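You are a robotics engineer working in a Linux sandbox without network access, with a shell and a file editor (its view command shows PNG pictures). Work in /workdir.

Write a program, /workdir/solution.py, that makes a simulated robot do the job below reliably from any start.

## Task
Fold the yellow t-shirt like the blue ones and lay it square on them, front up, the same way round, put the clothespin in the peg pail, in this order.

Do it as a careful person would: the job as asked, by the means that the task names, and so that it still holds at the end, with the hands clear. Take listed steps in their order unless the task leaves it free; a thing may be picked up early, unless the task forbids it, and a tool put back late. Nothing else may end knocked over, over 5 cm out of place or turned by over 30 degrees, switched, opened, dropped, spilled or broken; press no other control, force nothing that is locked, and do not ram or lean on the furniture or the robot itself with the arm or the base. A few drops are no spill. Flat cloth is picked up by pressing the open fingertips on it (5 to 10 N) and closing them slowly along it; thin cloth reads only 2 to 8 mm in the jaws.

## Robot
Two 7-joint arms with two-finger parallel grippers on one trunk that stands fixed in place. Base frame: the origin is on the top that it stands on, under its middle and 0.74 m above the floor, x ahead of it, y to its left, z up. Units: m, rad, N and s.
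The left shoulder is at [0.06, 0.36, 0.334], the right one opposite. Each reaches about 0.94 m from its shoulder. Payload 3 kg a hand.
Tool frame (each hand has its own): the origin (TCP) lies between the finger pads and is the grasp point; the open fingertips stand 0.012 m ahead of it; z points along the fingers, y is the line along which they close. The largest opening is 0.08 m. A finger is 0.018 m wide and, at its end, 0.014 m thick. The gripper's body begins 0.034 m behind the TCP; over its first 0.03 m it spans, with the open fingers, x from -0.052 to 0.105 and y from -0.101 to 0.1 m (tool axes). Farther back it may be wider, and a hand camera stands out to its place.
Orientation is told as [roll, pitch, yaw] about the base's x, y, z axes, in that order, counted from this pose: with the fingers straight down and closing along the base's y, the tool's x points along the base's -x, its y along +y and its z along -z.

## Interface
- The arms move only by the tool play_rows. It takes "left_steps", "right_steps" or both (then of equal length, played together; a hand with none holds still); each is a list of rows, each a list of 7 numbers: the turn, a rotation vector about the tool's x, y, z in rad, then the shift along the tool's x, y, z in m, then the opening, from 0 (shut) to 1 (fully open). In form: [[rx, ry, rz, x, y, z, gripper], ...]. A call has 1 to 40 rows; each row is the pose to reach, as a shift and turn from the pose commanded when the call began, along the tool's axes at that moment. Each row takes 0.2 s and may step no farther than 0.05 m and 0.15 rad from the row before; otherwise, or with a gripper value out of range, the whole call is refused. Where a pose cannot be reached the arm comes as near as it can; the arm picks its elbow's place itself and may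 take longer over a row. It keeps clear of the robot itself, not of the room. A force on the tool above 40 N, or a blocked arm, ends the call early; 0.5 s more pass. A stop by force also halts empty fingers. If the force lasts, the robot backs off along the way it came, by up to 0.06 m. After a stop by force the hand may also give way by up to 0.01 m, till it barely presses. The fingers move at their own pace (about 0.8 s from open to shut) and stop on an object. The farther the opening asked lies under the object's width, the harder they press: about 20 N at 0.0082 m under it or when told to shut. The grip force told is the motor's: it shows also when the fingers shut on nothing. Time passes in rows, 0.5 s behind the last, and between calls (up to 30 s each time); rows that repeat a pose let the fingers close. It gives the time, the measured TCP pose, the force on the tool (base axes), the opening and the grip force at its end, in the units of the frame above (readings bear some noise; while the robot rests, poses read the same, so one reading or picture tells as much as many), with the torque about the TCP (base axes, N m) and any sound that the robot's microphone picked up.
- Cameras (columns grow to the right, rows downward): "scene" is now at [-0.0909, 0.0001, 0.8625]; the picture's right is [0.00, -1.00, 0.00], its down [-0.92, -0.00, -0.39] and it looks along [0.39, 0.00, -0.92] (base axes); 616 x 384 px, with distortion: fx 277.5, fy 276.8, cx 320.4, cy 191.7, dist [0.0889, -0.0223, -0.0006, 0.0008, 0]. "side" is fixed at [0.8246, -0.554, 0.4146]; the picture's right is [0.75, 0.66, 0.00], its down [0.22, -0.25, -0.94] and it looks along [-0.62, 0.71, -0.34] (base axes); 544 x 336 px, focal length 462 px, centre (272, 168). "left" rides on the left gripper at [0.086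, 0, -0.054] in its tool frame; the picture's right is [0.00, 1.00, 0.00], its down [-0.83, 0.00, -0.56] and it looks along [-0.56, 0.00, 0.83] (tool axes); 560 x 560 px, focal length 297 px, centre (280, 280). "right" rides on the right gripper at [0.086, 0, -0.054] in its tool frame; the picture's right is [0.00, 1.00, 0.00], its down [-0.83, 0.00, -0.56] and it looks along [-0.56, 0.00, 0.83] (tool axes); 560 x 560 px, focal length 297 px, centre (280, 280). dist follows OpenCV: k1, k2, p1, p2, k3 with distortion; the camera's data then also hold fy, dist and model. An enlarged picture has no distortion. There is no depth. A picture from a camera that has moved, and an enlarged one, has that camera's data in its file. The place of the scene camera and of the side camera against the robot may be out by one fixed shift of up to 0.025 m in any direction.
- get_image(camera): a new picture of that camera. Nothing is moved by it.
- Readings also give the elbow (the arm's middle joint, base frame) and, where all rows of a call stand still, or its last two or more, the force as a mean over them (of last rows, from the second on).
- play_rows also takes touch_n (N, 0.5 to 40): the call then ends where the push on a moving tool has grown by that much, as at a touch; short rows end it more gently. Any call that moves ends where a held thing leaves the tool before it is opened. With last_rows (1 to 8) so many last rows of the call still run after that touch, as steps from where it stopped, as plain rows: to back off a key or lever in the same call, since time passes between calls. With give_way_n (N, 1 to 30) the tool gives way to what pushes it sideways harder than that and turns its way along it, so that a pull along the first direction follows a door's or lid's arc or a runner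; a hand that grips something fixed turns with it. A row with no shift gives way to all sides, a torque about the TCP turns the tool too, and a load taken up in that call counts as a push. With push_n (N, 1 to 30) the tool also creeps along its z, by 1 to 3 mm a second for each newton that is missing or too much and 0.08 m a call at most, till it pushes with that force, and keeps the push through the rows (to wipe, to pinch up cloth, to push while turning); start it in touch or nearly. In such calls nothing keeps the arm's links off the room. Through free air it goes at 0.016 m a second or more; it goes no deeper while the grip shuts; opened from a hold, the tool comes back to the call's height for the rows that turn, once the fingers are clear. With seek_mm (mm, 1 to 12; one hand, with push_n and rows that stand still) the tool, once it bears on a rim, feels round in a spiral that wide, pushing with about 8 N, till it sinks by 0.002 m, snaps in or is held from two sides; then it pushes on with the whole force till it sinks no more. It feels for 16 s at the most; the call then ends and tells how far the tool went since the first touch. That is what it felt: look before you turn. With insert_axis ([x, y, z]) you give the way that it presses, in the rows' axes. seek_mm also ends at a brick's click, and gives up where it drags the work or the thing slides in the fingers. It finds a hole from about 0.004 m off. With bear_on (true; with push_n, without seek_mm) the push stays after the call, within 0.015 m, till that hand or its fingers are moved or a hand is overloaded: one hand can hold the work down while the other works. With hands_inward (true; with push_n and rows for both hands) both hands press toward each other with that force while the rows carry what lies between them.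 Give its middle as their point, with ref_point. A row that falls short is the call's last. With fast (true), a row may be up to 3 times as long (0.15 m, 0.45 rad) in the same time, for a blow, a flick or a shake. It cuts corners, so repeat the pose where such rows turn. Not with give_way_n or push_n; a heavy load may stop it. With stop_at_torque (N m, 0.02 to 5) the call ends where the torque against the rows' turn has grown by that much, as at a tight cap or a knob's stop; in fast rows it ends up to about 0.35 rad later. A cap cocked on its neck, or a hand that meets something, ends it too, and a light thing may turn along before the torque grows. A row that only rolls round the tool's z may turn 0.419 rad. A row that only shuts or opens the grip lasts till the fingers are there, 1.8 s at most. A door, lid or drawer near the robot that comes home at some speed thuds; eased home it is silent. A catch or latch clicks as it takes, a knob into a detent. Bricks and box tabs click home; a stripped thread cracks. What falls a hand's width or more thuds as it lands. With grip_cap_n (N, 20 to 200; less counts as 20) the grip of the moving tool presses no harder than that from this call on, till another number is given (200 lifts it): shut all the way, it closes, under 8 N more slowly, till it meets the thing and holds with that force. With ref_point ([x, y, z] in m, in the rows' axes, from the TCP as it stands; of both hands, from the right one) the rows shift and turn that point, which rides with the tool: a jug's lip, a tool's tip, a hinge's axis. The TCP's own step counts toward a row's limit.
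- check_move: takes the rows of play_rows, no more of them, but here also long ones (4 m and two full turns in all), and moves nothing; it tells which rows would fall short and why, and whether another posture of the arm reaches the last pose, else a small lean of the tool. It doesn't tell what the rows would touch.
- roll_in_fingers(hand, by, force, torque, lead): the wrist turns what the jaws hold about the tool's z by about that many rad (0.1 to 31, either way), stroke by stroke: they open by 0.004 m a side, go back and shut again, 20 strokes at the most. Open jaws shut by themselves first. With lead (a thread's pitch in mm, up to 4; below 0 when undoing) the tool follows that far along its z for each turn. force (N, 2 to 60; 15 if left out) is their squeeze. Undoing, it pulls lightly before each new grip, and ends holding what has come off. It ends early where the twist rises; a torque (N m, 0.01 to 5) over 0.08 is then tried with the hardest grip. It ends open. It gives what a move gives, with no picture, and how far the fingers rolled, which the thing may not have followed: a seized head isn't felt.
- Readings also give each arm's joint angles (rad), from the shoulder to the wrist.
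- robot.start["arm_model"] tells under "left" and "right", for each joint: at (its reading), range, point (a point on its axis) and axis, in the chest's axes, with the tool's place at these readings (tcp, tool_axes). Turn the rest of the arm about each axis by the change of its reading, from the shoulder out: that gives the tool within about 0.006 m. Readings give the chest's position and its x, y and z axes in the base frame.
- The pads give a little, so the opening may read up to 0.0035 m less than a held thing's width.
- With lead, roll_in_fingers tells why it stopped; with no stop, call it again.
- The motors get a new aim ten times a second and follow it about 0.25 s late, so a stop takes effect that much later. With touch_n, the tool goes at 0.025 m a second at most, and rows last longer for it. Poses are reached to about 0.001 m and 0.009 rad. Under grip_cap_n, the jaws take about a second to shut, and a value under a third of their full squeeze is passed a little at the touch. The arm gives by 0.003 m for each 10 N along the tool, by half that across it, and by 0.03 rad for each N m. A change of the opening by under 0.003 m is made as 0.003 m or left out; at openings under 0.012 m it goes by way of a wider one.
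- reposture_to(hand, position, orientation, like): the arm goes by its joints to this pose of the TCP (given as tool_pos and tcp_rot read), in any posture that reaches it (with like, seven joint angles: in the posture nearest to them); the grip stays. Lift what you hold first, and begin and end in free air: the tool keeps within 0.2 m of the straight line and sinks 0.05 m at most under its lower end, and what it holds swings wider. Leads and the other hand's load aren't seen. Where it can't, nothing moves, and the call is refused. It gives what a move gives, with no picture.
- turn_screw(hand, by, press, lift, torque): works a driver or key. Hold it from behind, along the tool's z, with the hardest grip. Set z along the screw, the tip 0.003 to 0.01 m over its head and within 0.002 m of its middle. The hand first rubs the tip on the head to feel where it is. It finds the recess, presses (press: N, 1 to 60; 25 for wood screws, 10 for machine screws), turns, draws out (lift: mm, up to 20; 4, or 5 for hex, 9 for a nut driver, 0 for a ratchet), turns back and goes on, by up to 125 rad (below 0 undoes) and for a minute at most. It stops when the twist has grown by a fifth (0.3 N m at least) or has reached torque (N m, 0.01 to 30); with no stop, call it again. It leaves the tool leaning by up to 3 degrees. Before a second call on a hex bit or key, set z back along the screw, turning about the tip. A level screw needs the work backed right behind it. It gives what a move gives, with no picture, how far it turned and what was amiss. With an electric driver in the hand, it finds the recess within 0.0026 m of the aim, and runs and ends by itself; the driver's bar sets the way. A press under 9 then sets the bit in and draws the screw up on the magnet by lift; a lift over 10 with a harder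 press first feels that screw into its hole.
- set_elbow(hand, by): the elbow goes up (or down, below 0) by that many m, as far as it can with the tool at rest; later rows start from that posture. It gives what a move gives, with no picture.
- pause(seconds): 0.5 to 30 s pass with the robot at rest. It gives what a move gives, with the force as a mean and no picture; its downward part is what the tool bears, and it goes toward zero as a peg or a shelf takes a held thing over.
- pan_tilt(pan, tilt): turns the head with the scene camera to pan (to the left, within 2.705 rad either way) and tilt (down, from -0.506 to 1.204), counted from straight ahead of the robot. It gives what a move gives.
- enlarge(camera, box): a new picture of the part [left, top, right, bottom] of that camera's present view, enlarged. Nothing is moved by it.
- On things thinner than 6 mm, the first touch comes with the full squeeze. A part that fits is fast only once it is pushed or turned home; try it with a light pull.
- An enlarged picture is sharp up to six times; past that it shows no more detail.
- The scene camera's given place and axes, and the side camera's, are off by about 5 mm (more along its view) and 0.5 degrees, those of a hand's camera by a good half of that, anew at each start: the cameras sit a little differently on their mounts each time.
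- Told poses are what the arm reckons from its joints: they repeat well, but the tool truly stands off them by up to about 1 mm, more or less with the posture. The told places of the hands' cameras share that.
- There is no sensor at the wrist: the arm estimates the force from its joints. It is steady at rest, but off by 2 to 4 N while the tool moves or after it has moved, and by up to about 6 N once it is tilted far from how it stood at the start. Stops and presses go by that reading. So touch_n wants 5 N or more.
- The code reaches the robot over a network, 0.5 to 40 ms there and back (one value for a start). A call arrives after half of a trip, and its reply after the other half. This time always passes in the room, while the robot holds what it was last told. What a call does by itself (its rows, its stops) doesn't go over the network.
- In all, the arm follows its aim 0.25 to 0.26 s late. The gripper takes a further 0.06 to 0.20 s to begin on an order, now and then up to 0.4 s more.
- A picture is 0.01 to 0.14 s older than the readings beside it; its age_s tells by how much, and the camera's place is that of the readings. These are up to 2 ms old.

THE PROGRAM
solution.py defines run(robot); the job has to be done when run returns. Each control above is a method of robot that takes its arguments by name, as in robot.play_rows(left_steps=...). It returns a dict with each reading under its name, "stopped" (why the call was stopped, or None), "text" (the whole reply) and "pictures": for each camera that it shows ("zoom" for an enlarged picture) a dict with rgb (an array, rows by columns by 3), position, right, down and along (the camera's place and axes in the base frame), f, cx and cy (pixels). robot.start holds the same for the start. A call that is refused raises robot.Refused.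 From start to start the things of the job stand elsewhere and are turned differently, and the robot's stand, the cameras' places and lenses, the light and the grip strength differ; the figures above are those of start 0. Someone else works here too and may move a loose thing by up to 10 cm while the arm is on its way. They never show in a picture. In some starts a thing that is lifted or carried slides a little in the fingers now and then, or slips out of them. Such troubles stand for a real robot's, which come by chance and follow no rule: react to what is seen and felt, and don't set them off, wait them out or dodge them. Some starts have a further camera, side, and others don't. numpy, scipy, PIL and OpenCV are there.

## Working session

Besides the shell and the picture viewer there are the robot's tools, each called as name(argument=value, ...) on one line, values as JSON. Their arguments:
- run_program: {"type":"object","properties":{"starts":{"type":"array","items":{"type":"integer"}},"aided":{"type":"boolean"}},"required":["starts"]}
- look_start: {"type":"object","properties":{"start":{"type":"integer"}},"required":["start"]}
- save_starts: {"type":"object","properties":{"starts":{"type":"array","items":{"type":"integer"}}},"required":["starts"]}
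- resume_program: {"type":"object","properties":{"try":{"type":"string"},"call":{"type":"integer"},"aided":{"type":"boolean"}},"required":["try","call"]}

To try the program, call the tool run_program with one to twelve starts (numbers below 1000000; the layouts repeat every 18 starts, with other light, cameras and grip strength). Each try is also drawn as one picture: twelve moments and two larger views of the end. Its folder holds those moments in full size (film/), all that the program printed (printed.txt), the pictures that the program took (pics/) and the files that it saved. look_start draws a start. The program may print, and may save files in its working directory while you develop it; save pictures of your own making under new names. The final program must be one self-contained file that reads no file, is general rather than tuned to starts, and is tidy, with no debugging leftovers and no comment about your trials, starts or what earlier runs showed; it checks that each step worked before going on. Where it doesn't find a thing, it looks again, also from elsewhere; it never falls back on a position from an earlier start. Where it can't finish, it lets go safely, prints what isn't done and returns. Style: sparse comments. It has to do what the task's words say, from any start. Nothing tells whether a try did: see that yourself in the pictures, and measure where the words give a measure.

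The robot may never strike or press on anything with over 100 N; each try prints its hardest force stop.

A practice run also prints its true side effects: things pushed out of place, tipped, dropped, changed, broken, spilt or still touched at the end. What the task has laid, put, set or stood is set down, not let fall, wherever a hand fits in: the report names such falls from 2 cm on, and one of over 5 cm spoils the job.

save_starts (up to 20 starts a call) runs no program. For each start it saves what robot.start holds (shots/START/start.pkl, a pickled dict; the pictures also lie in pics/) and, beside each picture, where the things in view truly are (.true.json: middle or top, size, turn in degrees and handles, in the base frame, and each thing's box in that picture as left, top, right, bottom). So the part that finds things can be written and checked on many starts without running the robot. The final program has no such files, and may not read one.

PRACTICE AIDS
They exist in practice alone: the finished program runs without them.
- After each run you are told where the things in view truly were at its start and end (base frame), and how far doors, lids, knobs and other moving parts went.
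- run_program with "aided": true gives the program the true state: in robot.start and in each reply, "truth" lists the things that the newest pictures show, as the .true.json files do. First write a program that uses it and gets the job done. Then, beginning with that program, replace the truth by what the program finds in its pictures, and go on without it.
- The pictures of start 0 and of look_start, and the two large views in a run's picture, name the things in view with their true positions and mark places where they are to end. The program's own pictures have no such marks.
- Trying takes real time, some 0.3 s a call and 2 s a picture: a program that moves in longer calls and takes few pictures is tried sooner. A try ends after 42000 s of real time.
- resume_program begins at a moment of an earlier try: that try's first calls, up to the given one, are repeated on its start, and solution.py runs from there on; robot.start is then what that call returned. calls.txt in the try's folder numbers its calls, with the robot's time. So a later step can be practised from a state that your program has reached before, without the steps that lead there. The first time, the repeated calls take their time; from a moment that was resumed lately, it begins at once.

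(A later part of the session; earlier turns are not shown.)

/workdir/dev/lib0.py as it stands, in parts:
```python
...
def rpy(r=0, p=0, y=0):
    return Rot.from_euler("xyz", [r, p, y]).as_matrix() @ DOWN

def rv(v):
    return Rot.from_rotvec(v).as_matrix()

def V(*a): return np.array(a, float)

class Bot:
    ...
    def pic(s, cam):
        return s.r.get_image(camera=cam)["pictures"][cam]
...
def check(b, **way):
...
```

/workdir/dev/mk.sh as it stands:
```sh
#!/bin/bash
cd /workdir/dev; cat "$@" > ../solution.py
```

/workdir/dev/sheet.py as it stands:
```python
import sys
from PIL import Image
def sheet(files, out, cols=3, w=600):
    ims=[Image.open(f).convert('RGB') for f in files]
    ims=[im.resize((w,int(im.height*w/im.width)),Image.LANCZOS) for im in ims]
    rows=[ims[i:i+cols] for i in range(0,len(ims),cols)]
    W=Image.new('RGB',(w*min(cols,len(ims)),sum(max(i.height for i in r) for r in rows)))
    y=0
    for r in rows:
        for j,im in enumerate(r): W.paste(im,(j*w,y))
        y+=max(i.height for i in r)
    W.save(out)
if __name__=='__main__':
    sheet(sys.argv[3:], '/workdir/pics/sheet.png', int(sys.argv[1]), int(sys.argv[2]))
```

resume_program(try="005_start0", call=42, aided=true)

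```text
start 0: the program ran to its end; ended at 75 s after 55 calls; force stops 0; side effects: none; picture: runs/008_start0/film.png
truly, at the start (base frame, m): small yellow t-shirt middle [0.354, -0.155, 0.002], its own corners (two of the hem, then the upper outer ends) [[0.604, -0.291, 0.002], [0.563, 0.039, 0.002], [0.209, 0.081, 0.003], [0.272, -0.42, 0.003]], the middle of its top edge [0.153, -0.18, 0.002], 100% lying open; clothespin middle [0.006, 0.215, 0.005], turned -131.0 degrees; peg pail middle [0.199, 0.224, 0.043], turned 154.0 degrees; small folded blue t-shirt middle [0.488, 0.245, 0.031], turned 86.0 degrees; small folded blue t-shirt middle [0.478, 0.246, 0.01], turned 83.0 degrees
truly, at the end (base frame, m): small yellow t-shirt middle [0.483, 0.245, 0.062], its own corners (two of the hem, then the upper outer ends) [[0.37, 0.19, 0.044], [0.435, 0.28, 0.045], [0.387, 0.271, 0.043], [0.405, 0.274, 0.043]], the middle of its top edge [0.395, 0.267, 0.075], 24% lying open; clothespin middle [0.006, 0.215, 0.005], turned -131.0 degrees; peg pail middle [0.199, 0.224, 0.043], turned 154.0 degrees; small folded blue t-shirt middle [0.488, 0.245, 0.031], turned 86.0 degrees; small folded blue t-shirt middle [0.478, 0.246, 0.01], turned 83.0 degrees
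 1.4] F [1.0, -0.2, -1.4] op 0.032 0.2 q [-0.564, -0.257, 0.286, 2.428, 0.326, 1.011, -1.868]
[{'name': 'small yellow t-shirt', 'centre': [0.431, -0.115, 0.189], 'corners': [[0.499, -0.095, 0.152], [0.395, -0.051, 0.118], [0.351, -0.149, 0.105], [0.435, -0.197, 0.264]], 'top_z': 0.32, 'own_corners': [[0.42, -0.152, 0.064], [0.479, -0.081, 0.086], [0.428, -0.101, 0.093], [0.447, -0.08, 0.114]], 'lies_open': 0.11, 'neck': [0.389, -0.085, 0.108]}]
[[(-0.14, 0.27), (-0.145, 0.2)]] t=64.7 wall=508 stop=None
    left [0.3422, 0.2551, 0.2408] [0.004, -0.003, -1.636] F [-0.5, -0.9, 0.4] op 0.0039 19.9 q [0.216, -0.688, 0.162, 2.95, 0.136, 0.873, -1.382]
    right [0.4991, -0.4497, 0.2999] [0.0, -0.204, 1.4] F [0.4, 0.6, -0.4] op 0.032 0.1 q [-0.564, -0.257, 0.284, 2.428, 0.326, 1.011, -1.869]
[[(-0.08, 0.18), (-0.03, 0.14)]] t=66.8 wall=558 stop=None
    left [0.4587, 0.2464, 0.1815] [0.0, -0.001, -1.639] F [-0.9, -2.2, 0.3] op 0.0039 19.6 q [0.133, -0.131, 0.148, 2.669, 0.038, 0.602, -1.389]
    right [0.4992, -0.4496, 0.3] [0.0, -0.204, 1.4] F [0.8, 0.8, 0.0] op 0.032 0.1 q [-0.564, -0.257, 0.284, 2.428, 0.326, 1.011, -1.869]
[[(0.1, 0.032)]] t=68.9 wall=641 stop=None
    left [0.5871, 0.2382, 0.0745] [-0.004, -0.002, -1.648] F [-1.0, -1.8, 0.3] op 0.0039 19.8 q [0.115, 0.431, 0.105, 2.243, -0.089, 0.475, -1.36]
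    right [0.4992, -0.4497, 0.2999] [0.0, -0.204, 1.4] F [1.0, 0.6, -0.3] op 0.032 0.1 q [-0.564, -0.257, 0.284, 2.428, 0.326, 1.011, -1.869]
[[(0.1, 0.032)]] t=70.2 wall=685 stop=None
    left [0.588, 0.2379, 0.0736] [0.004, 0.007, -1.632] F [0.9, -3.5, 1.0] op 0.02 0.1 q [0.129, 0.435, 0.091, 2.243, -0.101, 0.466, -1.33]
    right [0.4992, -0.4495, 0.2999] [0.0, -0.204, 1.4] F [0.9, 0.6, -0.3] op 0.032 0.1 q [-0.564, -0.257, 0.284, 2.428, 0.326, 1.011, -1.869]
[[(0.112, 0.035), (0.125, 0.05), (0.125, 0.12)]] t=71.6 wall=731 stop=None
    left [0.6126, 0.2368, 0.1621] [-0.005, -0.002, -1.641] F [0.2, -0.8, 0.0] op 0.0359 0.0 q [0.089, 0.297, 0.131, 2.155, -0.056, 0.696, -1.384]
    right [0.4992, -0.4495, 0.2998] [0.0, -0.204, 1.4] F [1.0, 0.5, -0.3] op 0.032 0.0 q [-0.564, -0.257, 0.284, 2.426, 0.326, 1.011, -1.869]
[{'name': 'small yellow t-shirt', 'centre': [0.483, 0.245, 0.062], 'corners': [[0.584, 0.32, 0.06], [0.386, 0.307, 0.059], [0.369, 0.18, 0.051], [0.573, 0.162, 0.057]], 'top_z': 0.098, 'own_corners': [[0.37, 0.19, 0.044], [0.435, 0.28, 0.045], [0.387, 0.271, 0.043], [0.405, 0.274, 0.043]], 'lies_open': 0.24, 'neck': [0.395, 0.267, 0.075]}]
```

```bash
cd /workdir/runs/; d=$(ls -d */ | tail -1); cd $d/pics; ls *.png | tr '\n' ' '; tail -n +42 ../calls.txt | grep play| tr '\n' ';'; head -42 ../printed.txt | cut -c1-330
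```

```text
050_scene.png 058_right.png 059_side.png 061_right.png 062_side.png 064_right.png 065_side.png 068_right.png 069_side.png 074_left.png 075_zoom.png 076_side.png 077_scene.png 079_left.png 082_left.png 083_side.png 085_left.png 086_side.png 088_left.png 089_side.png 090_scene.png 092_left.png 093_side.png 096_left.png 097_side.png 099_left.png 100_side.png 102_left.png 103_side.png 105_left.png 106_side.png 109_left.png 110_zoom.png 111_zoom.png 112_scene.png 43 29.8 s play_rows;44 34.3 s play_rows;45 36.4 s play_rows;46 37.0 s play_rows;47 39.5 s play_rows;50 41.5 s play_rows;53 42.9 s play_rows;56 44.7 s play_rows;59 45.9 s play_rows;60 47.3 s play_rows;61 50.8 s play_rows;66 54.8 s play_rows;68 57.6 s play_rows;71 59.1 s play_rows;74 61.3 s play_rows;78 64.7 s play_rows;81 66.8 s play_rows;84 68.9 s play_rows;87 70.2 s play_rows;90 71.6 s play_rows;93 75.0 s play_rows;[[(0, 0.12), (0, 0.021)]] t=34.3 wall=17 stop=None
    left [0.4454, -0.0751, 0.0221] [0.004, -0.201, -2.187] F [-0.2, -1.4, 1.0] op 0.0403 0.1 q [0.342, 0.698, 0.442, 2.087, -0.208, 0.396, -1.306]
    right [0.3685, -0.1796, 0.0217] [0.005, -0.194, 0.956] F [0.4, 0.3, 0.5] op 0.0403 0.0 q [-0.117, 0.485, 0.757, 2.784, 0.922, -0.311, -1.326]
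[pinched] t=36.4 wall=64 stop=None
    left [0.4453, -0.0763, 0.0185] [0.007, -0.201, -2.187] F [0.5, -1.0, 7.3] op 0.0051 19.8 q [0.349, 0.709, 0.438, 2.082, -0.211, 0.386, -1.304]
    right [0.37, -0.1784, 0.0179] [0.0, -0.196, 0.956] F [1.9, -0.3, 6.6] op 0.0053 20.3 q [-0.115, 0.51, 0.75, 2.775, 0.908, -0.332, -1.323]
[[(0, 0.16)]] t=37.0 wall=77 stop=stopped in row 1 (left hand): the arm was blocked (arm near the other arm); the commanded pose is now the measured one
    left [0.4454, -0.0768, 0.0189] [0.009, -0.201, -2.187] F [-0.5, -1.4, 4.4] op 0.0051 20.0 q [0.349, 0.707, 0.436, 2.082, -0.213, 0.386, -1.302]
    right [0.3702, -0.1781, 0.0183] [0.002, -0.196, 0.956] F [1.1, 0.7, 2.6] op 0.0053 20.4 q [-0.112, 0.504, 0.749, 2.775, 0.909, -0.325, -1.323]
    TEXT time: 37.0
left_tool_pos: [0.4454, -0.0768, 0.0189]
left_tcp_rot: [0.009, -0.201, -2.187]
left_contact_force: [-0.5, -1.4, 4.4]
left_wrist_torque: [0.16, -0.01, -0.03]
left_opening: 0.0051
left_grasp_force: 20.0
left_joint angles: [0.349, 0.707, 0.436, 2.082, -0.213, 0.386, -1.302]
left_elbow: [0.2942, 0.2371, 0.5261]
right_tool_pos: [0.3702, -0.1781, 0.0183]
right_tcp_rot: [0.002, -0.196, 0.956]

[[(-0.15, 0.25)]] t=39.5 wall=131 stop=None
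    left [0.3333, -0.0403, 0.2495] [0.0, -0.197, -1.749] F [0.8, -1.3, 0.3] op 0.0048 20.0 q [0.215, -0.168, 0.731, 2.478, 0.407, 0.689, -1.103]
    right [0.3107, -0.1674, 0.2491] [-0.002, -0.199, 1.398] F [1.5, 0.5, -1.8] op 0.0051 20.2 q [0.066, -0.829, 0.609, 2.946, 0.757, 0.932, -1.332]
[[(-0.12, 0.205), (-0.06, 0.19)]] t=41.5 wall=172 stop=None
    left [0.4222, -0.0571, 0.1899] [-0.003, -0.204, -1.742] F [0.3, -2.8, -0.2] op 0.0048 19.8 q [0.175, 0.215, 0.654, 2.293, 0.066, 0.557, -0.988]
    right [0.4002, -0.1826, 0.1902] [-0.003, -0.199, 1.398] F [0.0, -1.8, -0.8] op 0.0051 19.7 q [-0.136, -0.33, 0.651, 2.8, 0.675, 0.583, -1.463]
[[(0.0, 0.13)]] t=42.9 wall=205 stop=None
    left [0.4815, -0.0667, 0.1296] [0.002, -0.202, -1.744] F [0.0, -1.6, 0.7] op 0.0048 20.2 q [0.244, 0.468, 0.522, 2.122, -0.113, 0.503, -0.942]
    right [0.4587, -0.193, 0.1297] [0.003, -0.206, 1.396] F [-1.2, 0.6, -1.4] op 0.0051 19.5 q [-0.251, 0.056, 0.646, 2.674, 0.429, 0.344, -1.405]
[[(0.11, 0.032)]] t=44.7 wall=250 stop=None
    left [0.589, -0.0859, 0.0324] [0.002, -0.201, -1.746] F [0.1, -0.8, 2.2] op 0.0048 20.2 q [0.323, 0.881, 0.389, 1.669, -0.213, 0.559, -1.004]
    right [0.567, -0.2133, 0.0315] [0.0, -0.196, 1.391] F [0.0, 1.0, 0.3] op 0.0051 20.3 q [-0.138, 0.546, 0.36, 2.318, -0.003, 0.239, -1.218]
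[[(0.11, 0.032)]] t=45.9 wall=280 stop=None
    left [0.5899, -0.0859, 0.0322] [0.0, -0.192, -1.745] F [0.4, -1.7, 0.8] op 0.0161 0.0 q [0.33, 0.883, 0.382, 1.662, -0.216, 0.569, -0.997]
    right [0.5665, -0.2119, 0.0325] [-0.002, -0.196, 1.4] F [1.0, -0.6, -0.1] op 0.0161 0.0 q [-0.138, 0.545, 0.363, 2.318, -0.005, 0.243, -1.223]
[[(0.122, 0.035), (0.135, 0.05), (0.135, 0.12)]] t=47.3 wall=299 stop=None
    left [0.6138, -0.09, 0.1201] [-0.005, -0.202, -1.742] F [0.7, -2.2, -0.4] op 0.032 0.2 q [0.284, 0.775, 0.438, 1.599, -0.169, 0.744, -1.026]
    right [0.5925, -0.2165, 0.1203] [0.0, -0.204, 1.4] F [0.6, -0.5, -1.7] op 0.032 0.1 q [-0.237, 0.367, 0.463, 2.276, 0.066, 0.461, -1.264]
[{'name': 'small yellow t-shirt', 'centre': [0.492, -0.133, 0.012], 'corners': [[0.606, -0.068, 0.017], [0.415, -0.012, 0.021], [0.374, -0.222, 0.013], [0.581, -0.228, 0.02]], 'top_z': 0.036, 'own_corners': [[0.382, -0.165, 0.005], [0.422, -0.054, 0.008], [0.418, -0.138, 0.009], [0.441, -0.087, 0.005]], 'lies_open': 0.3, 'neck':
[pinched] t=57.6 wall=380 stop=None
    left [0.5814, -0.1477, 0.0189] [-0.005, -0.002, -1.752] F [1.6, -0.5, 7.7] op 0.0046 12.6 q [0.518, 1.03, 0.335, 1.349, -0.386, 0.829, -0.789]
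```

```bash
cd /workdir/runs/008_start0/pics; python3 /workdir/dev/sheet.py 4 400 058_right.png 061_right.png 064_right.png 068_right.png 074_left.png 075_zoom.png 076_side.png 086_side.png 089_side.png 097_side.png 110_zoom.png 111_zoom.png
```

```text
(no output)
```

View /workdir/pics/sheet.png

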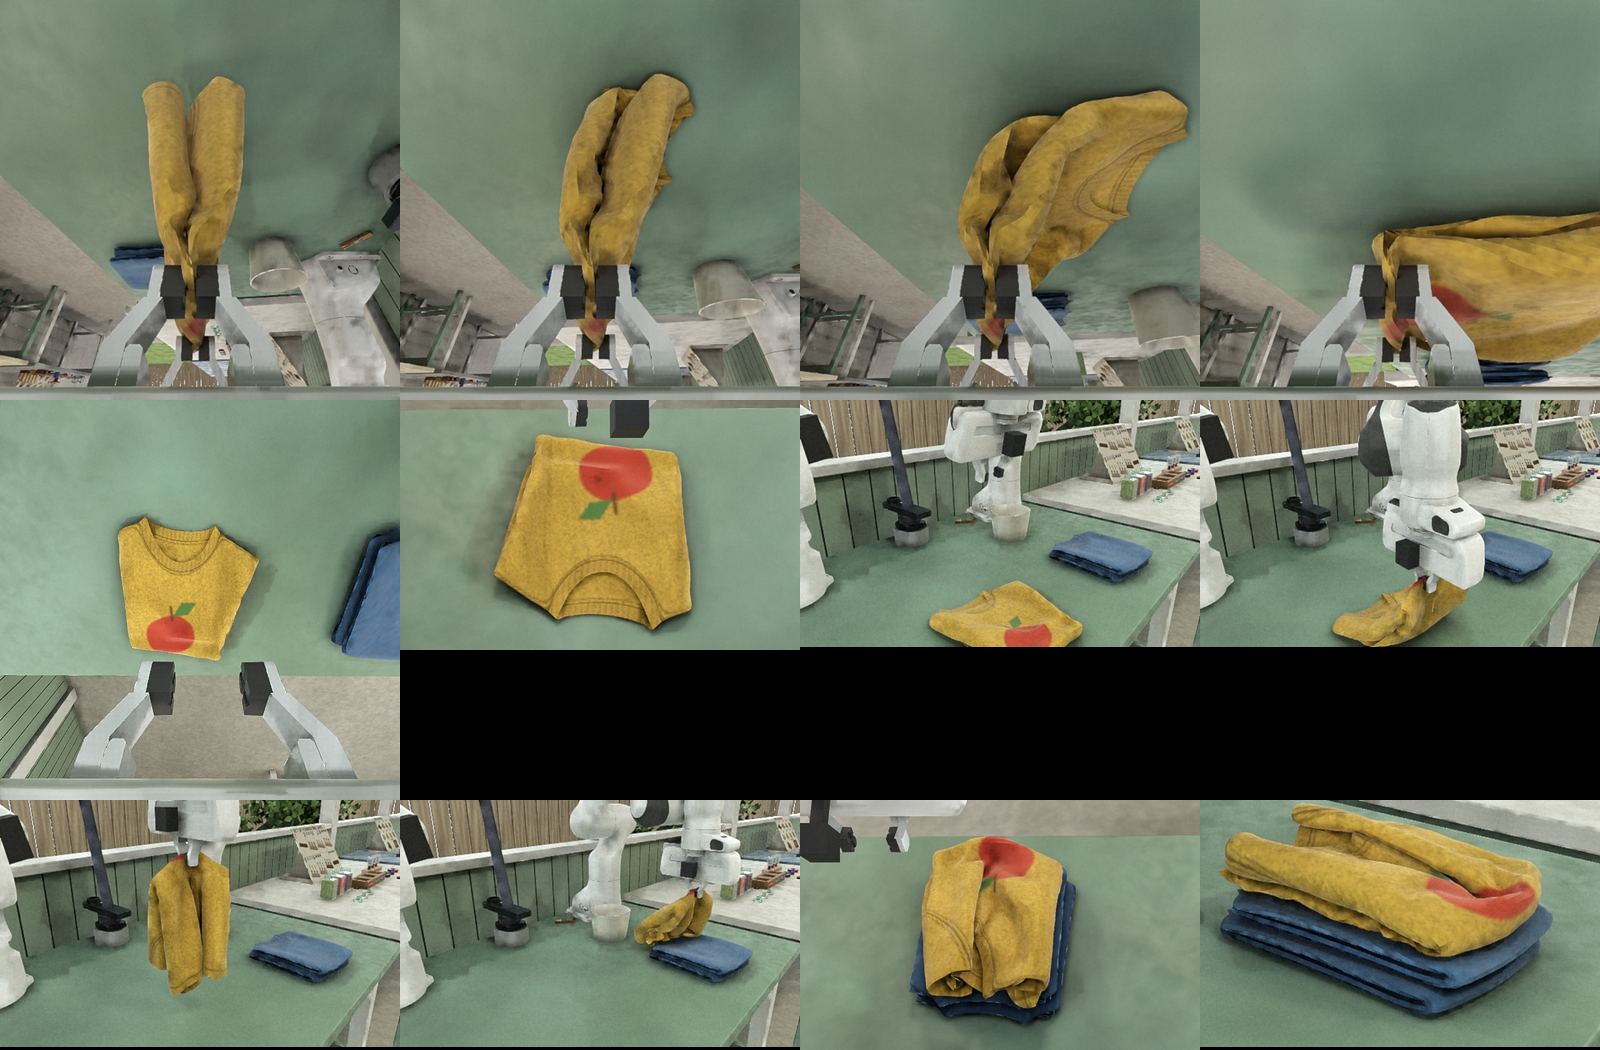

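```bash
cd /workdir/dev && cat > e6.py <<'EOF'
def run(robot):
    b = Bot(robot)
    print(time.time())
    for pan, tilt in [(1.7, 0.55), (-1.7, 0.55), (2.6, 0.9)]:
        r = robot.pan_tilt(pan=pan, tilt=tilt); print(r["time"], list(r["pictures"]))
        if not r["pictures"]: b.pic("scene")
    def tool(yaw, lean, toward):
        return rv(lean * V(np.sin(toward), -np.cos(toward), 0)) @ rpy(0, 0, yaw)
    for d in (0.87, 0.89, 0.90, 0.91, 0.93):
      for lean in (0.5, 0.9):
        for z in (0.08, 0.27):
            a = 0.8
            p = V(0.06 + d * np.cos(a), -0.36 + d * np.sin(a), z)
            R = tool(a, lean, a)
            print(d, lean, z, R[:, 2].round(2), end=" ")
            check(b, right=[(p - V(0.1, 0.1, -0.05), R), (p, R)], left=[(V(0.3, 0.6, 0.35), rpy(0, 0, 0))] * 2)
    print(time.time())
EOF
./mk.sh lib0.py e6.py
```

```text
(no output)
```

run_program(starts=[0,15], aided=true)

```text
start 0: the program ran to its end; ended at 10 s after 26 calls; force stops 0; side effects: none; picture: runs/009_start0/film.png
truly, at the start (base frame, m): small yellow t-shirt middle [0.354, -0.155, 0.002], its own corners (two of the hem, then the upper outer ends) [[0.604, -0.291, 0.002], [0.563, 0.039, 0.002], [0.209, 0.081, 0.003], [0.272, -0.42, 0.003]], the middle of its top edge [0.153, -0.18, 0.002], 100% lying open; clothespin middle [0.006, 0.215, 0.005], turned -131.0 degrees; peg pail middle [0.199, 0.224, 0.043], turned 154.0 degrees; small folded blue t-shirt middle [0.488, 0.245, 0.031], turned 86.0 degrees; small folded blue t-shirt middle [0.478, 0.246, 0.01], turned 83.0 degrees
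truly, at the end (base frame, m): small yellow t-shirt middle [0.354, -0.155, 0.002], its own corners (two of the hem, then the upper outer ends) [[0.604, -0.291, 0.002], [0.563, 0.039, 0.002], [0.209, 0.081, 0.003], [0.272, -0.42, 0.003]], the middle of its top edge [0.153, -0.18, 0.002], 100% lying open; clothespin middle [0.006, 0.215, 0.005], turned -131.0 degrees; peg pail middle [0.199, 0.224, 0.043], turned 154.0 degrees; small folded blue t-shirt middle [0.488, 0.245, 0.031], turned 86.0 degrees; small folded blue t-shirt middle [0.478, 0.246, 0.01], turned 83.0 degrees
t', 'every row is in reach', 'truth', 'pictures']
0.9 0.5 0.08 [ 0.33  0.34 -0.88] CHECK right hand would fall short: row 2 (row 2: the arm is stretched; short by 0.014 m and 0.0 rad; no clear posture reaches the last pose from here) ['stopped', 'text', 'right hand would fall short', 'truth', 'pictures']
0.9 0.5 0.27 [ 0.33  0.34 -0.88] CHECK right hand would fall short: row 2 (row 2: the arm is stretched; short by 0.01 m and 0.0 rad; no clear posture reaches the last pose from here) ['stopped', 'text', 'right hand would fall short', 'truth', 'pictures']
0.9 0.9 0.08 [ 0.55  0.56 -0.62] CHECK every row is in reach ['stopped', 'text', 'every row is in reach', 'truth', 'pictures']
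0.9 0.9 0.27 [ 0.55  0.56 -0.62] CHECK every row is in reach ['stopped', 'text', 'every row is in reach', 'truth', 'pictures']
0.91 0.5 0.08 [ 0.33  0.34 -0.88] CHECK right hand would fall short: row 2 (row 2: the arm is stretched; short by 0.024 m and 0.0 rad; no clear posture reaches the last pose from here) ['stopped', 'text', 'right hand would fall short', 'truth', 'pictures']
0.91 0.5 0.27 [ 0.33  0.34 -0.88] CHECK right hand would fall short: row 2 (row 2: the arm is stretched; short by 0.02 m and 0.0 rad; no clear posture reaches the last pose from here) ['stopped', 'text', 'right hand would fall short', 'truth', 'pictures']
0.91 0.9 0.08 [ 0.55  0.56 -0.62] CHECK every row is in reach ['stopped', 'text', 'every row is in reach', 'truth', 'pictures']
0.91 0.9 0.27 [ 0.55  0.56 -0.62] CHECK every row is in reach ['stopped', 'text', 'every row is in reach', 'truth', 'pictures']
0.93 0.5 0.08 [ 0.33  0.34 -0.88] CHECK right hand would fall short: row 2 (row 2: the arm is stretched; short by 0.044 m and 0.0 rad; no clear posture reaches the last pose from here) ['stopped', 'text', 'right hand would fall short', 'truth', 'pictures']
0.93 0.5 0.27 [ 0.33  0.34 -0.88] CHECK right hand would fall short: row 2 (row 2: the arm is stretched; short by 0.042 m and 0.0 rad; no clear posture reaches the last pose from here) ['stopped', 'text', 'right hand would fall short', 'truth', 'pictures']
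0.93 0.9 0.08 [ 0.55  0.56 -0.62] CHECK right hand would fall short: row 2 (row 2: the arm is stretched; short by 0.02 m and 0.0 rad; no clear posture reaches the last pose from here) ['stopped', 'text', 'right hand would fall short', 'truth', 'pictures']
0.93 0.9 0.27 [ 0.55  0.56 -0.62] CHECK every row is in reach ['stopped', 'text', 'every row is in reach', 'truth', 'pictures']
1798448038.683549

start 15: the program ran to its end; ended at 10 s after 26 calls; force stops 0; side effects: none; picture: runs/009_start15/film.png
truly, at the start (base frame, m): small yellow t-shirt middle [0.326, 0.093, 0.002], its own corners (two of the hem, then the upper outer ends) [[0.36, -0.19, 0.002], [0.605, 0.035, 0.002], [0.435, 0.348, 0.003], [0.063, 0.007, 0.003]], the middle of its top edge [0.189, 0.243, 0.002], 100% lying open; clothespin middle [0.335, 0.507, 0.005], turned 33.0 degrees; peg pail middle [0.478, 0.486, 0.043], turned 132.0 degrees; small folded blue t-shirt middle [0.67, 0.3, 0.031], turned 40.0 degrees; small folded blue t-shirt middle [0.664, 0.308, 0.01], turned 38.0 degrees
truly, at the end (base frame, m): small yellow t-shirt middle [0.326, 0.093, 0.002], its own corners (two of the hem, then the upper outer ends) [[0.36, -0.19, 0.002], [0.605, 0.035, 0.002], [0.435, 0.348, 0.003], [0.063, 0.007, 0.003]], the middle of its top edge [0.189, 0.243, 0.002], 100% lying open; clothespin middle [0.335, 0.507, 0.005], turned 33.0 degrees; peg pail middle [0.478, 0.486, 0.043], turned 132.0 degrees; small folded blue t-shirt middle [0.67, 0.3, 0.031], turned 40.0 degrees; small folded blue t-shirt middle [0.664, 0.308, 0.01], turned 38.0 degrees
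, 'every row is in reach', 'truth', 'pictures']
0.9 0.5 0.08 [ 0.33  0.34 -0.88] CHECK right hand would fall short: row 2 (row 2: the arm is stretched; short by 0.014 m and 0.0 rad; no clear posture reaches the last pose from here) ['stopped', 'text', 'right hand would fall short', 'truth', 'pictures']
0.9 0.5 0.27 [ 0.33  0.34 -0.88] CHECK right hand would fall short: row 2 (row 2: the arm is stretched; short by 0.009 m and 0.0 rad; no clear posture reaches the last pose from here) ['stopped', 'text', 'right hand would fall short', 'truth', 'pictures']
0.9 0.9 0.08 [ 0.55  0.56 -0.62] CHECK every row is in reach ['stopped', 'text', 'every row is in reach', 'truth', 'pictures']
0.9 0.9 0.27 [ 0.55  0.56 -0.62] CHECK every row is in reach ['stopped', 'text', 'every row is in reach', 'truth', 'pictures']
0.91 0.5 0.08 [ 0.33  0.34 -0.88] CHECK right hand would fall short: row 2 (row 2: the arm is stretched; short by 0.024 m and 0.0 rad; no clear posture reaches the last pose from here) ['stopped', 'text', 'right hand would fall short', 'truth', 'pictures']
0.91 0.5 0.27 [ 0.33  0.34 -0.88] CHECK right hand would fall short: row 2 (row 2: the arm is stretched; short by 0.02 m and 0.0 rad; no clear posture reaches the last pose from here) ['stopped', 'text', 'right hand would fall short', 'truth', 'pictures']
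0.91 0.9 0.08 [ 0.55  0.56 -0.62] CHECK every row is in reach ['stopped', 'text', 'every row is in reach', 'truth', 'pictures']
0.91 0.9 0.27 [ 0.55  0.56 -0.62] CHECK every row is in reach ['stopped', 'text', 'every row is in reach', 'truth', 'pictures']
0.93 0.5 0.08 [ 0.33  0.34 -0.88] CHECK right hand would fall short: row 2 (row 2: the arm is stretched; short by 0.044 m and 0.0 rad; no clear posture reaches the last pose from here) ['stopped', 'text', 'right hand would fall short', 'truth', 'pictures']
0.93 0.5 0.27 [ 0.33  0.34 -0.88] CHECK right hand would fall short: row 2 (row 2: the arm is stretched; short by 0.042 m and 0.0 rad; no clear posture reaches the last pose from here) ['stopped', 'text', 'right hand would fall short', 'truth', 'pictures']
0.93 0.9 0.08 [ 0.55  0.56 -0.62] CHECK right hand would fall short: row 2 (row 2: the arm is stretched; short by 0.02 m and 0.0 rad; no clear posture reaches the last pose from here) ['stopped', 'text', 'right hand would fall short', 'truth', 'pictures']
0.93 0.9 0.27 [ 0.55  0.56 -0.62] CHECK every row is in reach ['stopped', 'text', 'every row is in reach', 'truth', 'pictures']
1798448032.3959408
```

```bash
cd /workdir/runs/; for d in $(ls -d */ | tail -2); do echo $d; head -1 $d/printed.txt; tail -1 $d/printed.txt; ls $d/pics/*scene.png; done; cut -c1-260 $d/printed.txt; python3 ../dev/sheet.py 3 616 $(for d in $(ls -d */ | tail -2); do ls $d/pics/*scene.png | tail -3; done)
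```

```text
009_start0/
1798448002.6105943
1798448038.683549
009_start0//pics/000_scene.png
009_start0//pics/002_scene.png
009_start0//pics/004_scene.png
009_start0//pics/006_scene.png
009_start15/
1798448001.0453537
1798448032.3959408
009_start15//pics/000_scene.png
009_start15//pics/002_scene.png
009_start15//pics/004_scene.png
009_start15//pics/006_scene.png
1798448001.0453537
2.0 []
5.3 []
9.3 []
0.87 0.5 0.08 [ 0.33  0.34 -0.88] CHECK every row is in reach ['stopped', 'text', 'every row is in reach', 'truth', 'pictures']
0.87 0.5 0.27 [ 0.33  0.34 -0.88] CHECK every row is in reach ['stopped', 'text', 'every row is in reach', 'truth', 'pictures']
0.87 0.9 0.08 [ 0.55  0.56 -0.62] CHECK every row is in reach ['stopped', 'text', 'every row is in reach', 'truth', 'pictures']
0.87 0.9 0.27 [ 0.55  0.56 -0.62] CHECK every row is in reach ['stopped', 'text', 'every row is in reach', 'truth', 'pictures']
0.89 0.5 0.08 [ 0.33  0.34 -0.88] CHECK right hand would fall short: row 2 (row 2: the arm is stretched; short by 0.003 m and 0.0 rad; no clear posture reaches the last pose from here) ['stopped', 'text', 'right hand would fall short', 'truth', 'pictures']
0.89 0.5 0.27 [ 0.33  0.34 -0.88] CHECK every row is in reach ['stopped', 'text', 'every row is in reach', 'truth', 'pictures']
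0.89 0.9 0.08 [ 0.55  0.56 -0.62] CHECK every row is in reach ['stopped', 'text', 'every row is in reach', 'truth', 'pictures']
0.89 0.9 0.27 [ 0.55  0.56 -0.62] CHECK every row is in reach ['stopped', 'text', 'every row is in reach', 'truth', 'pictures']
0.9 0.5 0.08 [ 0.33  0.34 -0.88] CHECK right hand would fall short: row 2 (row 2: the arm is stretched; short by 0.014 m and 0.0 rad; no clear posture reaches the last pose from here) ['stopped', 'text', 'right hand would fall short', 'truth', 'pictures']
0.9 0.5 0.27 [ 0.33  0.34 -0.88] CHECK right hand would fall short: row 2 (row 2: the arm is stretched; short by 0.009 m and 0.0 rad; no clear posture reaches the last pose from here) ['stopped', 'text', 'right hand would fall short', 'truth', 'pictures']
0.9 0.9 0.08 [ 0.55  0.56 -0.62] CHECK every row is in reach ['stopped', 'text', 'every row is in reach', 'truth', 'pictures']
0.9 0.9 0.27 [ 0.55  0.56 -0.62] CHECK every row is in reach ['stopped', 'text', 'every row is in reach', 'truth', 'pictures']
0.91 0.5 0.08 [ 0.33  0.34 -0.88] CHECK right hand would fall short: row 2 (row 2: the arm is stretched; short by 0.024 m and 0.0 rad; no clear posture reaches the last pose from here) ['stopped', 'text', 'right hand would fall short', 'truth', 'pictures']
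0.91 0.5 0.27 [ 0.33  0.34 -0.88] CHECK right hand would fall short: row 2 (row 2: the arm is stretched; short by 0.02 m and 0.0 rad; no clear posture reaches the last pose from here) ['stopped', 'text', 'right hand would fall short', 'truth', 'pictures']
0.91 0.9 0.08 [ 0.55  0.56 -0.62] CHECK every row is in reach ['stopped', 'text', 'every row is in reach', 'truth', 'pictures']
0.91 0.9 0.27 [ 0.55  0.56 -0.62] CHECK every row is in reach ['stopped', 'text', 'every row is in reach', 'truth', 'pictures']
0.93 0.5 0.08 [ 0.33  0.34 -0.88] CHECK right hand would fall short: row 2 (row 2: the arm is stretched; short by 0.044 m and 0.0 rad; no clear posture reaches the last pose from here) ['stopped', 'text', 'right hand would fall short', 'truth', 'pictures']
0.93 0.5 0.27 [ 0.33  0.34 -0.88] CHECK right hand would fall short: row 2 (row 2: the arm is stretched; short by 0.042 m and 0.0 rad; no clear posture reaches the last pose from here) ['stopped', 'text', 'right hand would fall short', 'truth', 'pictures']
0.93 0.9 0.08 [ 0.55  0.56 -0.62] CHECK right hand would fall short: row 2 (row 2: the arm is stretched; short by 0.02 m and 0.0 rad; no clear posture reaches the last pose from here) ['stopped', 'text', 'right hand would fall short', 'truth', 'pictures']
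0.93 0.9 0.27 [ 0.55  0.56 -0.62] CHECK every row is in reach ['stopped', 'text', 'every row is in reach', 'truth', 'pictures']
1798448032.3959408
```

View /workdir/pics/sheet.png

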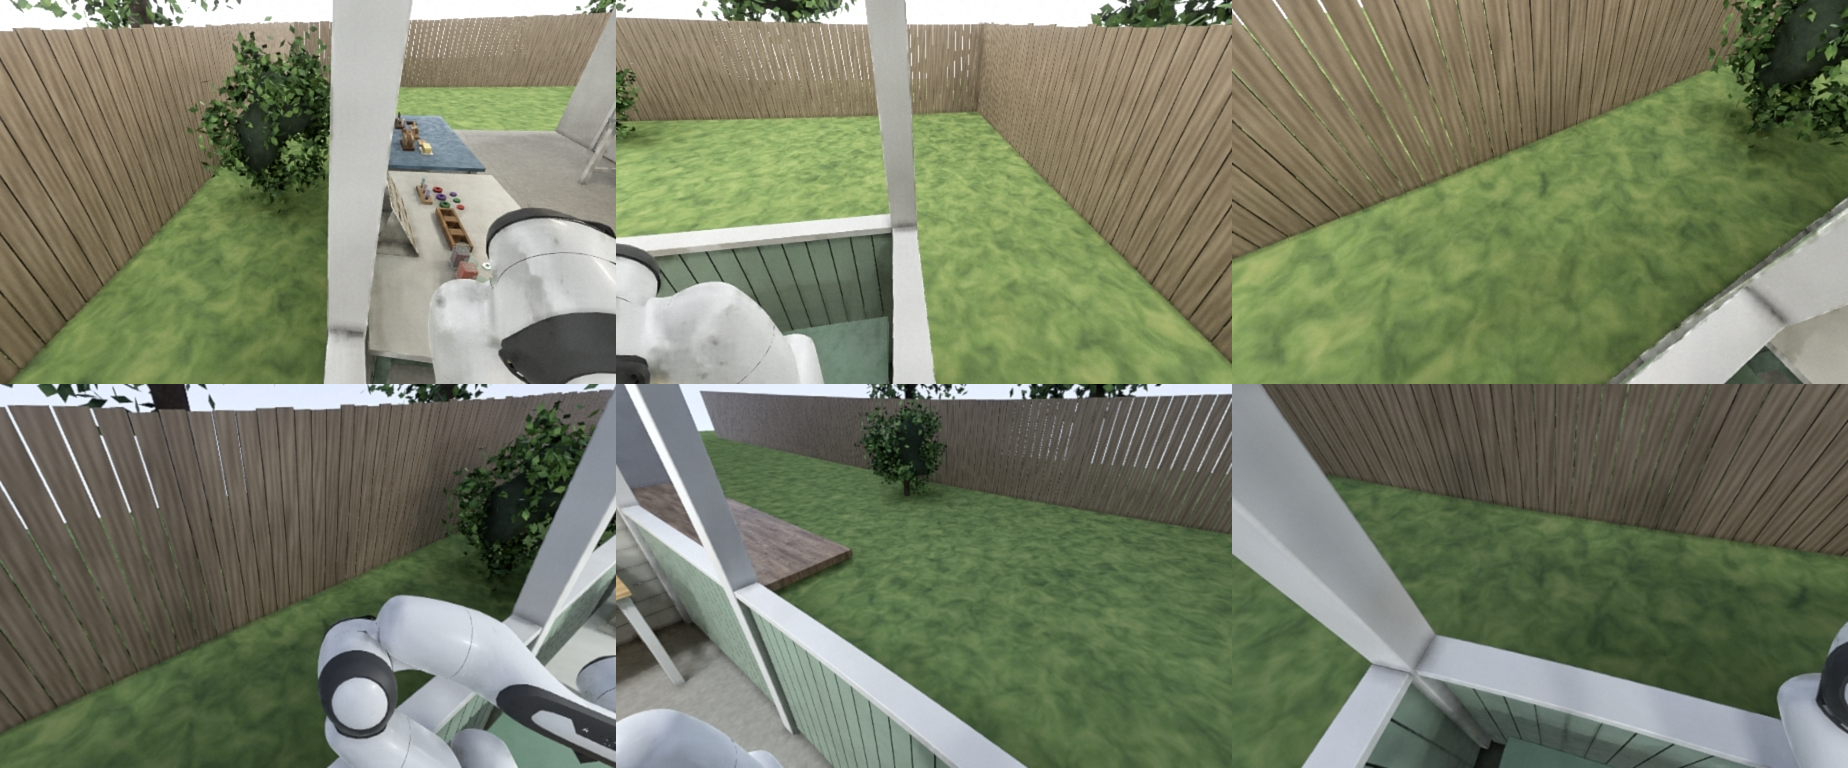

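```bash
cd /workdir/dev && cat > cam.py <<'EOF'
import numpy as np, cv2, pickle, json, glob
from PIL import Image
def project(cam, pts):
    d = np.asarray(pts, float) - cam["position"]
    depth = np.maximum(d @ cam["along"], 1e-3)
    x, y = d @ cam["right"] / depth, d @ cam["down"] / depth
    if cam.get("dist") is not None:
        k1, k2, p1, p2, k3 = cam["dist"]
        r2 = np.minimum(x * x + y * y, 3.0)
        k = 1 + r2 * (k1 + r2 * (k2 + r2 * k3))
        x, y = x * k + 2 * p1 * x * y + p2 * (r2 + 2 * x * x), y * k + p1 * (r2 + 2 * y * y) + 2 * p2 * x * y
    return np.stack([cam["cx"] + cam["f"] * x, cam["cy"] + cam.get("fy", cam["f"]) * y], -1)
def topdown(cam, z, x0, x1, y0, y1, res):
    X, Y = np.meshgrid(np.arange(x1, x0, -res), np.arange(y1, y0, -res), indexing="ij")
    uv = project(cam, np.stack([X, Y, np.full_like(X, z)], -1)).astype(np.float32)
    return cv2.remap(cam["rgb"], uv[..., 0], uv[..., 1], cv2.INTER_LINEAR)
def load(path):
    c = json.load(open(path[:-4] + ".json"))
    for k in ("position", "right", "down", "along"): c[k] = np.array(c[k])
    c["rgb"] = np.array(Image.open(path).convert("RGB"))
    return c
def start(i): return pickle.load(open(f"/workdir/shots/{i}/start.pkl", "rb"))
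def truth(i):
    th = {}
    for f in sorted(glob.glob(f"/workdir/shots/{i}/pics/*.true.json")):
        for t in json.load(open(f))["things"]: th[(t["name"], tuple(t["centre"]))] = t
    th = list(th.values())
    g = lambda n: sorted([t for t in th if n in t["name"]], key=lambda t: -t["centre"][2])[0]
    return dict(shirt=g("yellow"), pile=g("blue"), pail=g("pail"), pin=g("clothespin"))
EOF
python3 - <<'EOF'
from cam import *
ims=[]
for i in [0,1,12,2,7,15]:
    im=topdown(start(i)['pictures']['scene'],0,-0.3,0.95,-0.7,0.85,0.0025).copy()
    px=lambda x,y:(int((0.85-y)/.0025),int((0.95-x)/.0025))
    for x in np.arange(-0.2,0.95,0.2):
        for y in np.arange(-0.6,0.85,0.2): cv2.drawMarker(im,px(x,y),(255,255,255),0,5)
    for p in [(0,0),(0.06,.36),(.06,-.36)]: cv2.circle(im,px(*p),5,(255,0,0),-1)
    t=truth(i)
    for p in t['shirt']['own_corners']+[t['pin']['centre'],t['pail']['centre']]: cv2.circle(im,px(*p[:2]),3,(255,0,255),-1)
    ims.append(im)
Image.fromarray(np.vstack([np.hstack(ims[:3]),np.hstack(ims[3:])])).save('../pics/sheet.png')
EOF
```

```text
(no output)
```

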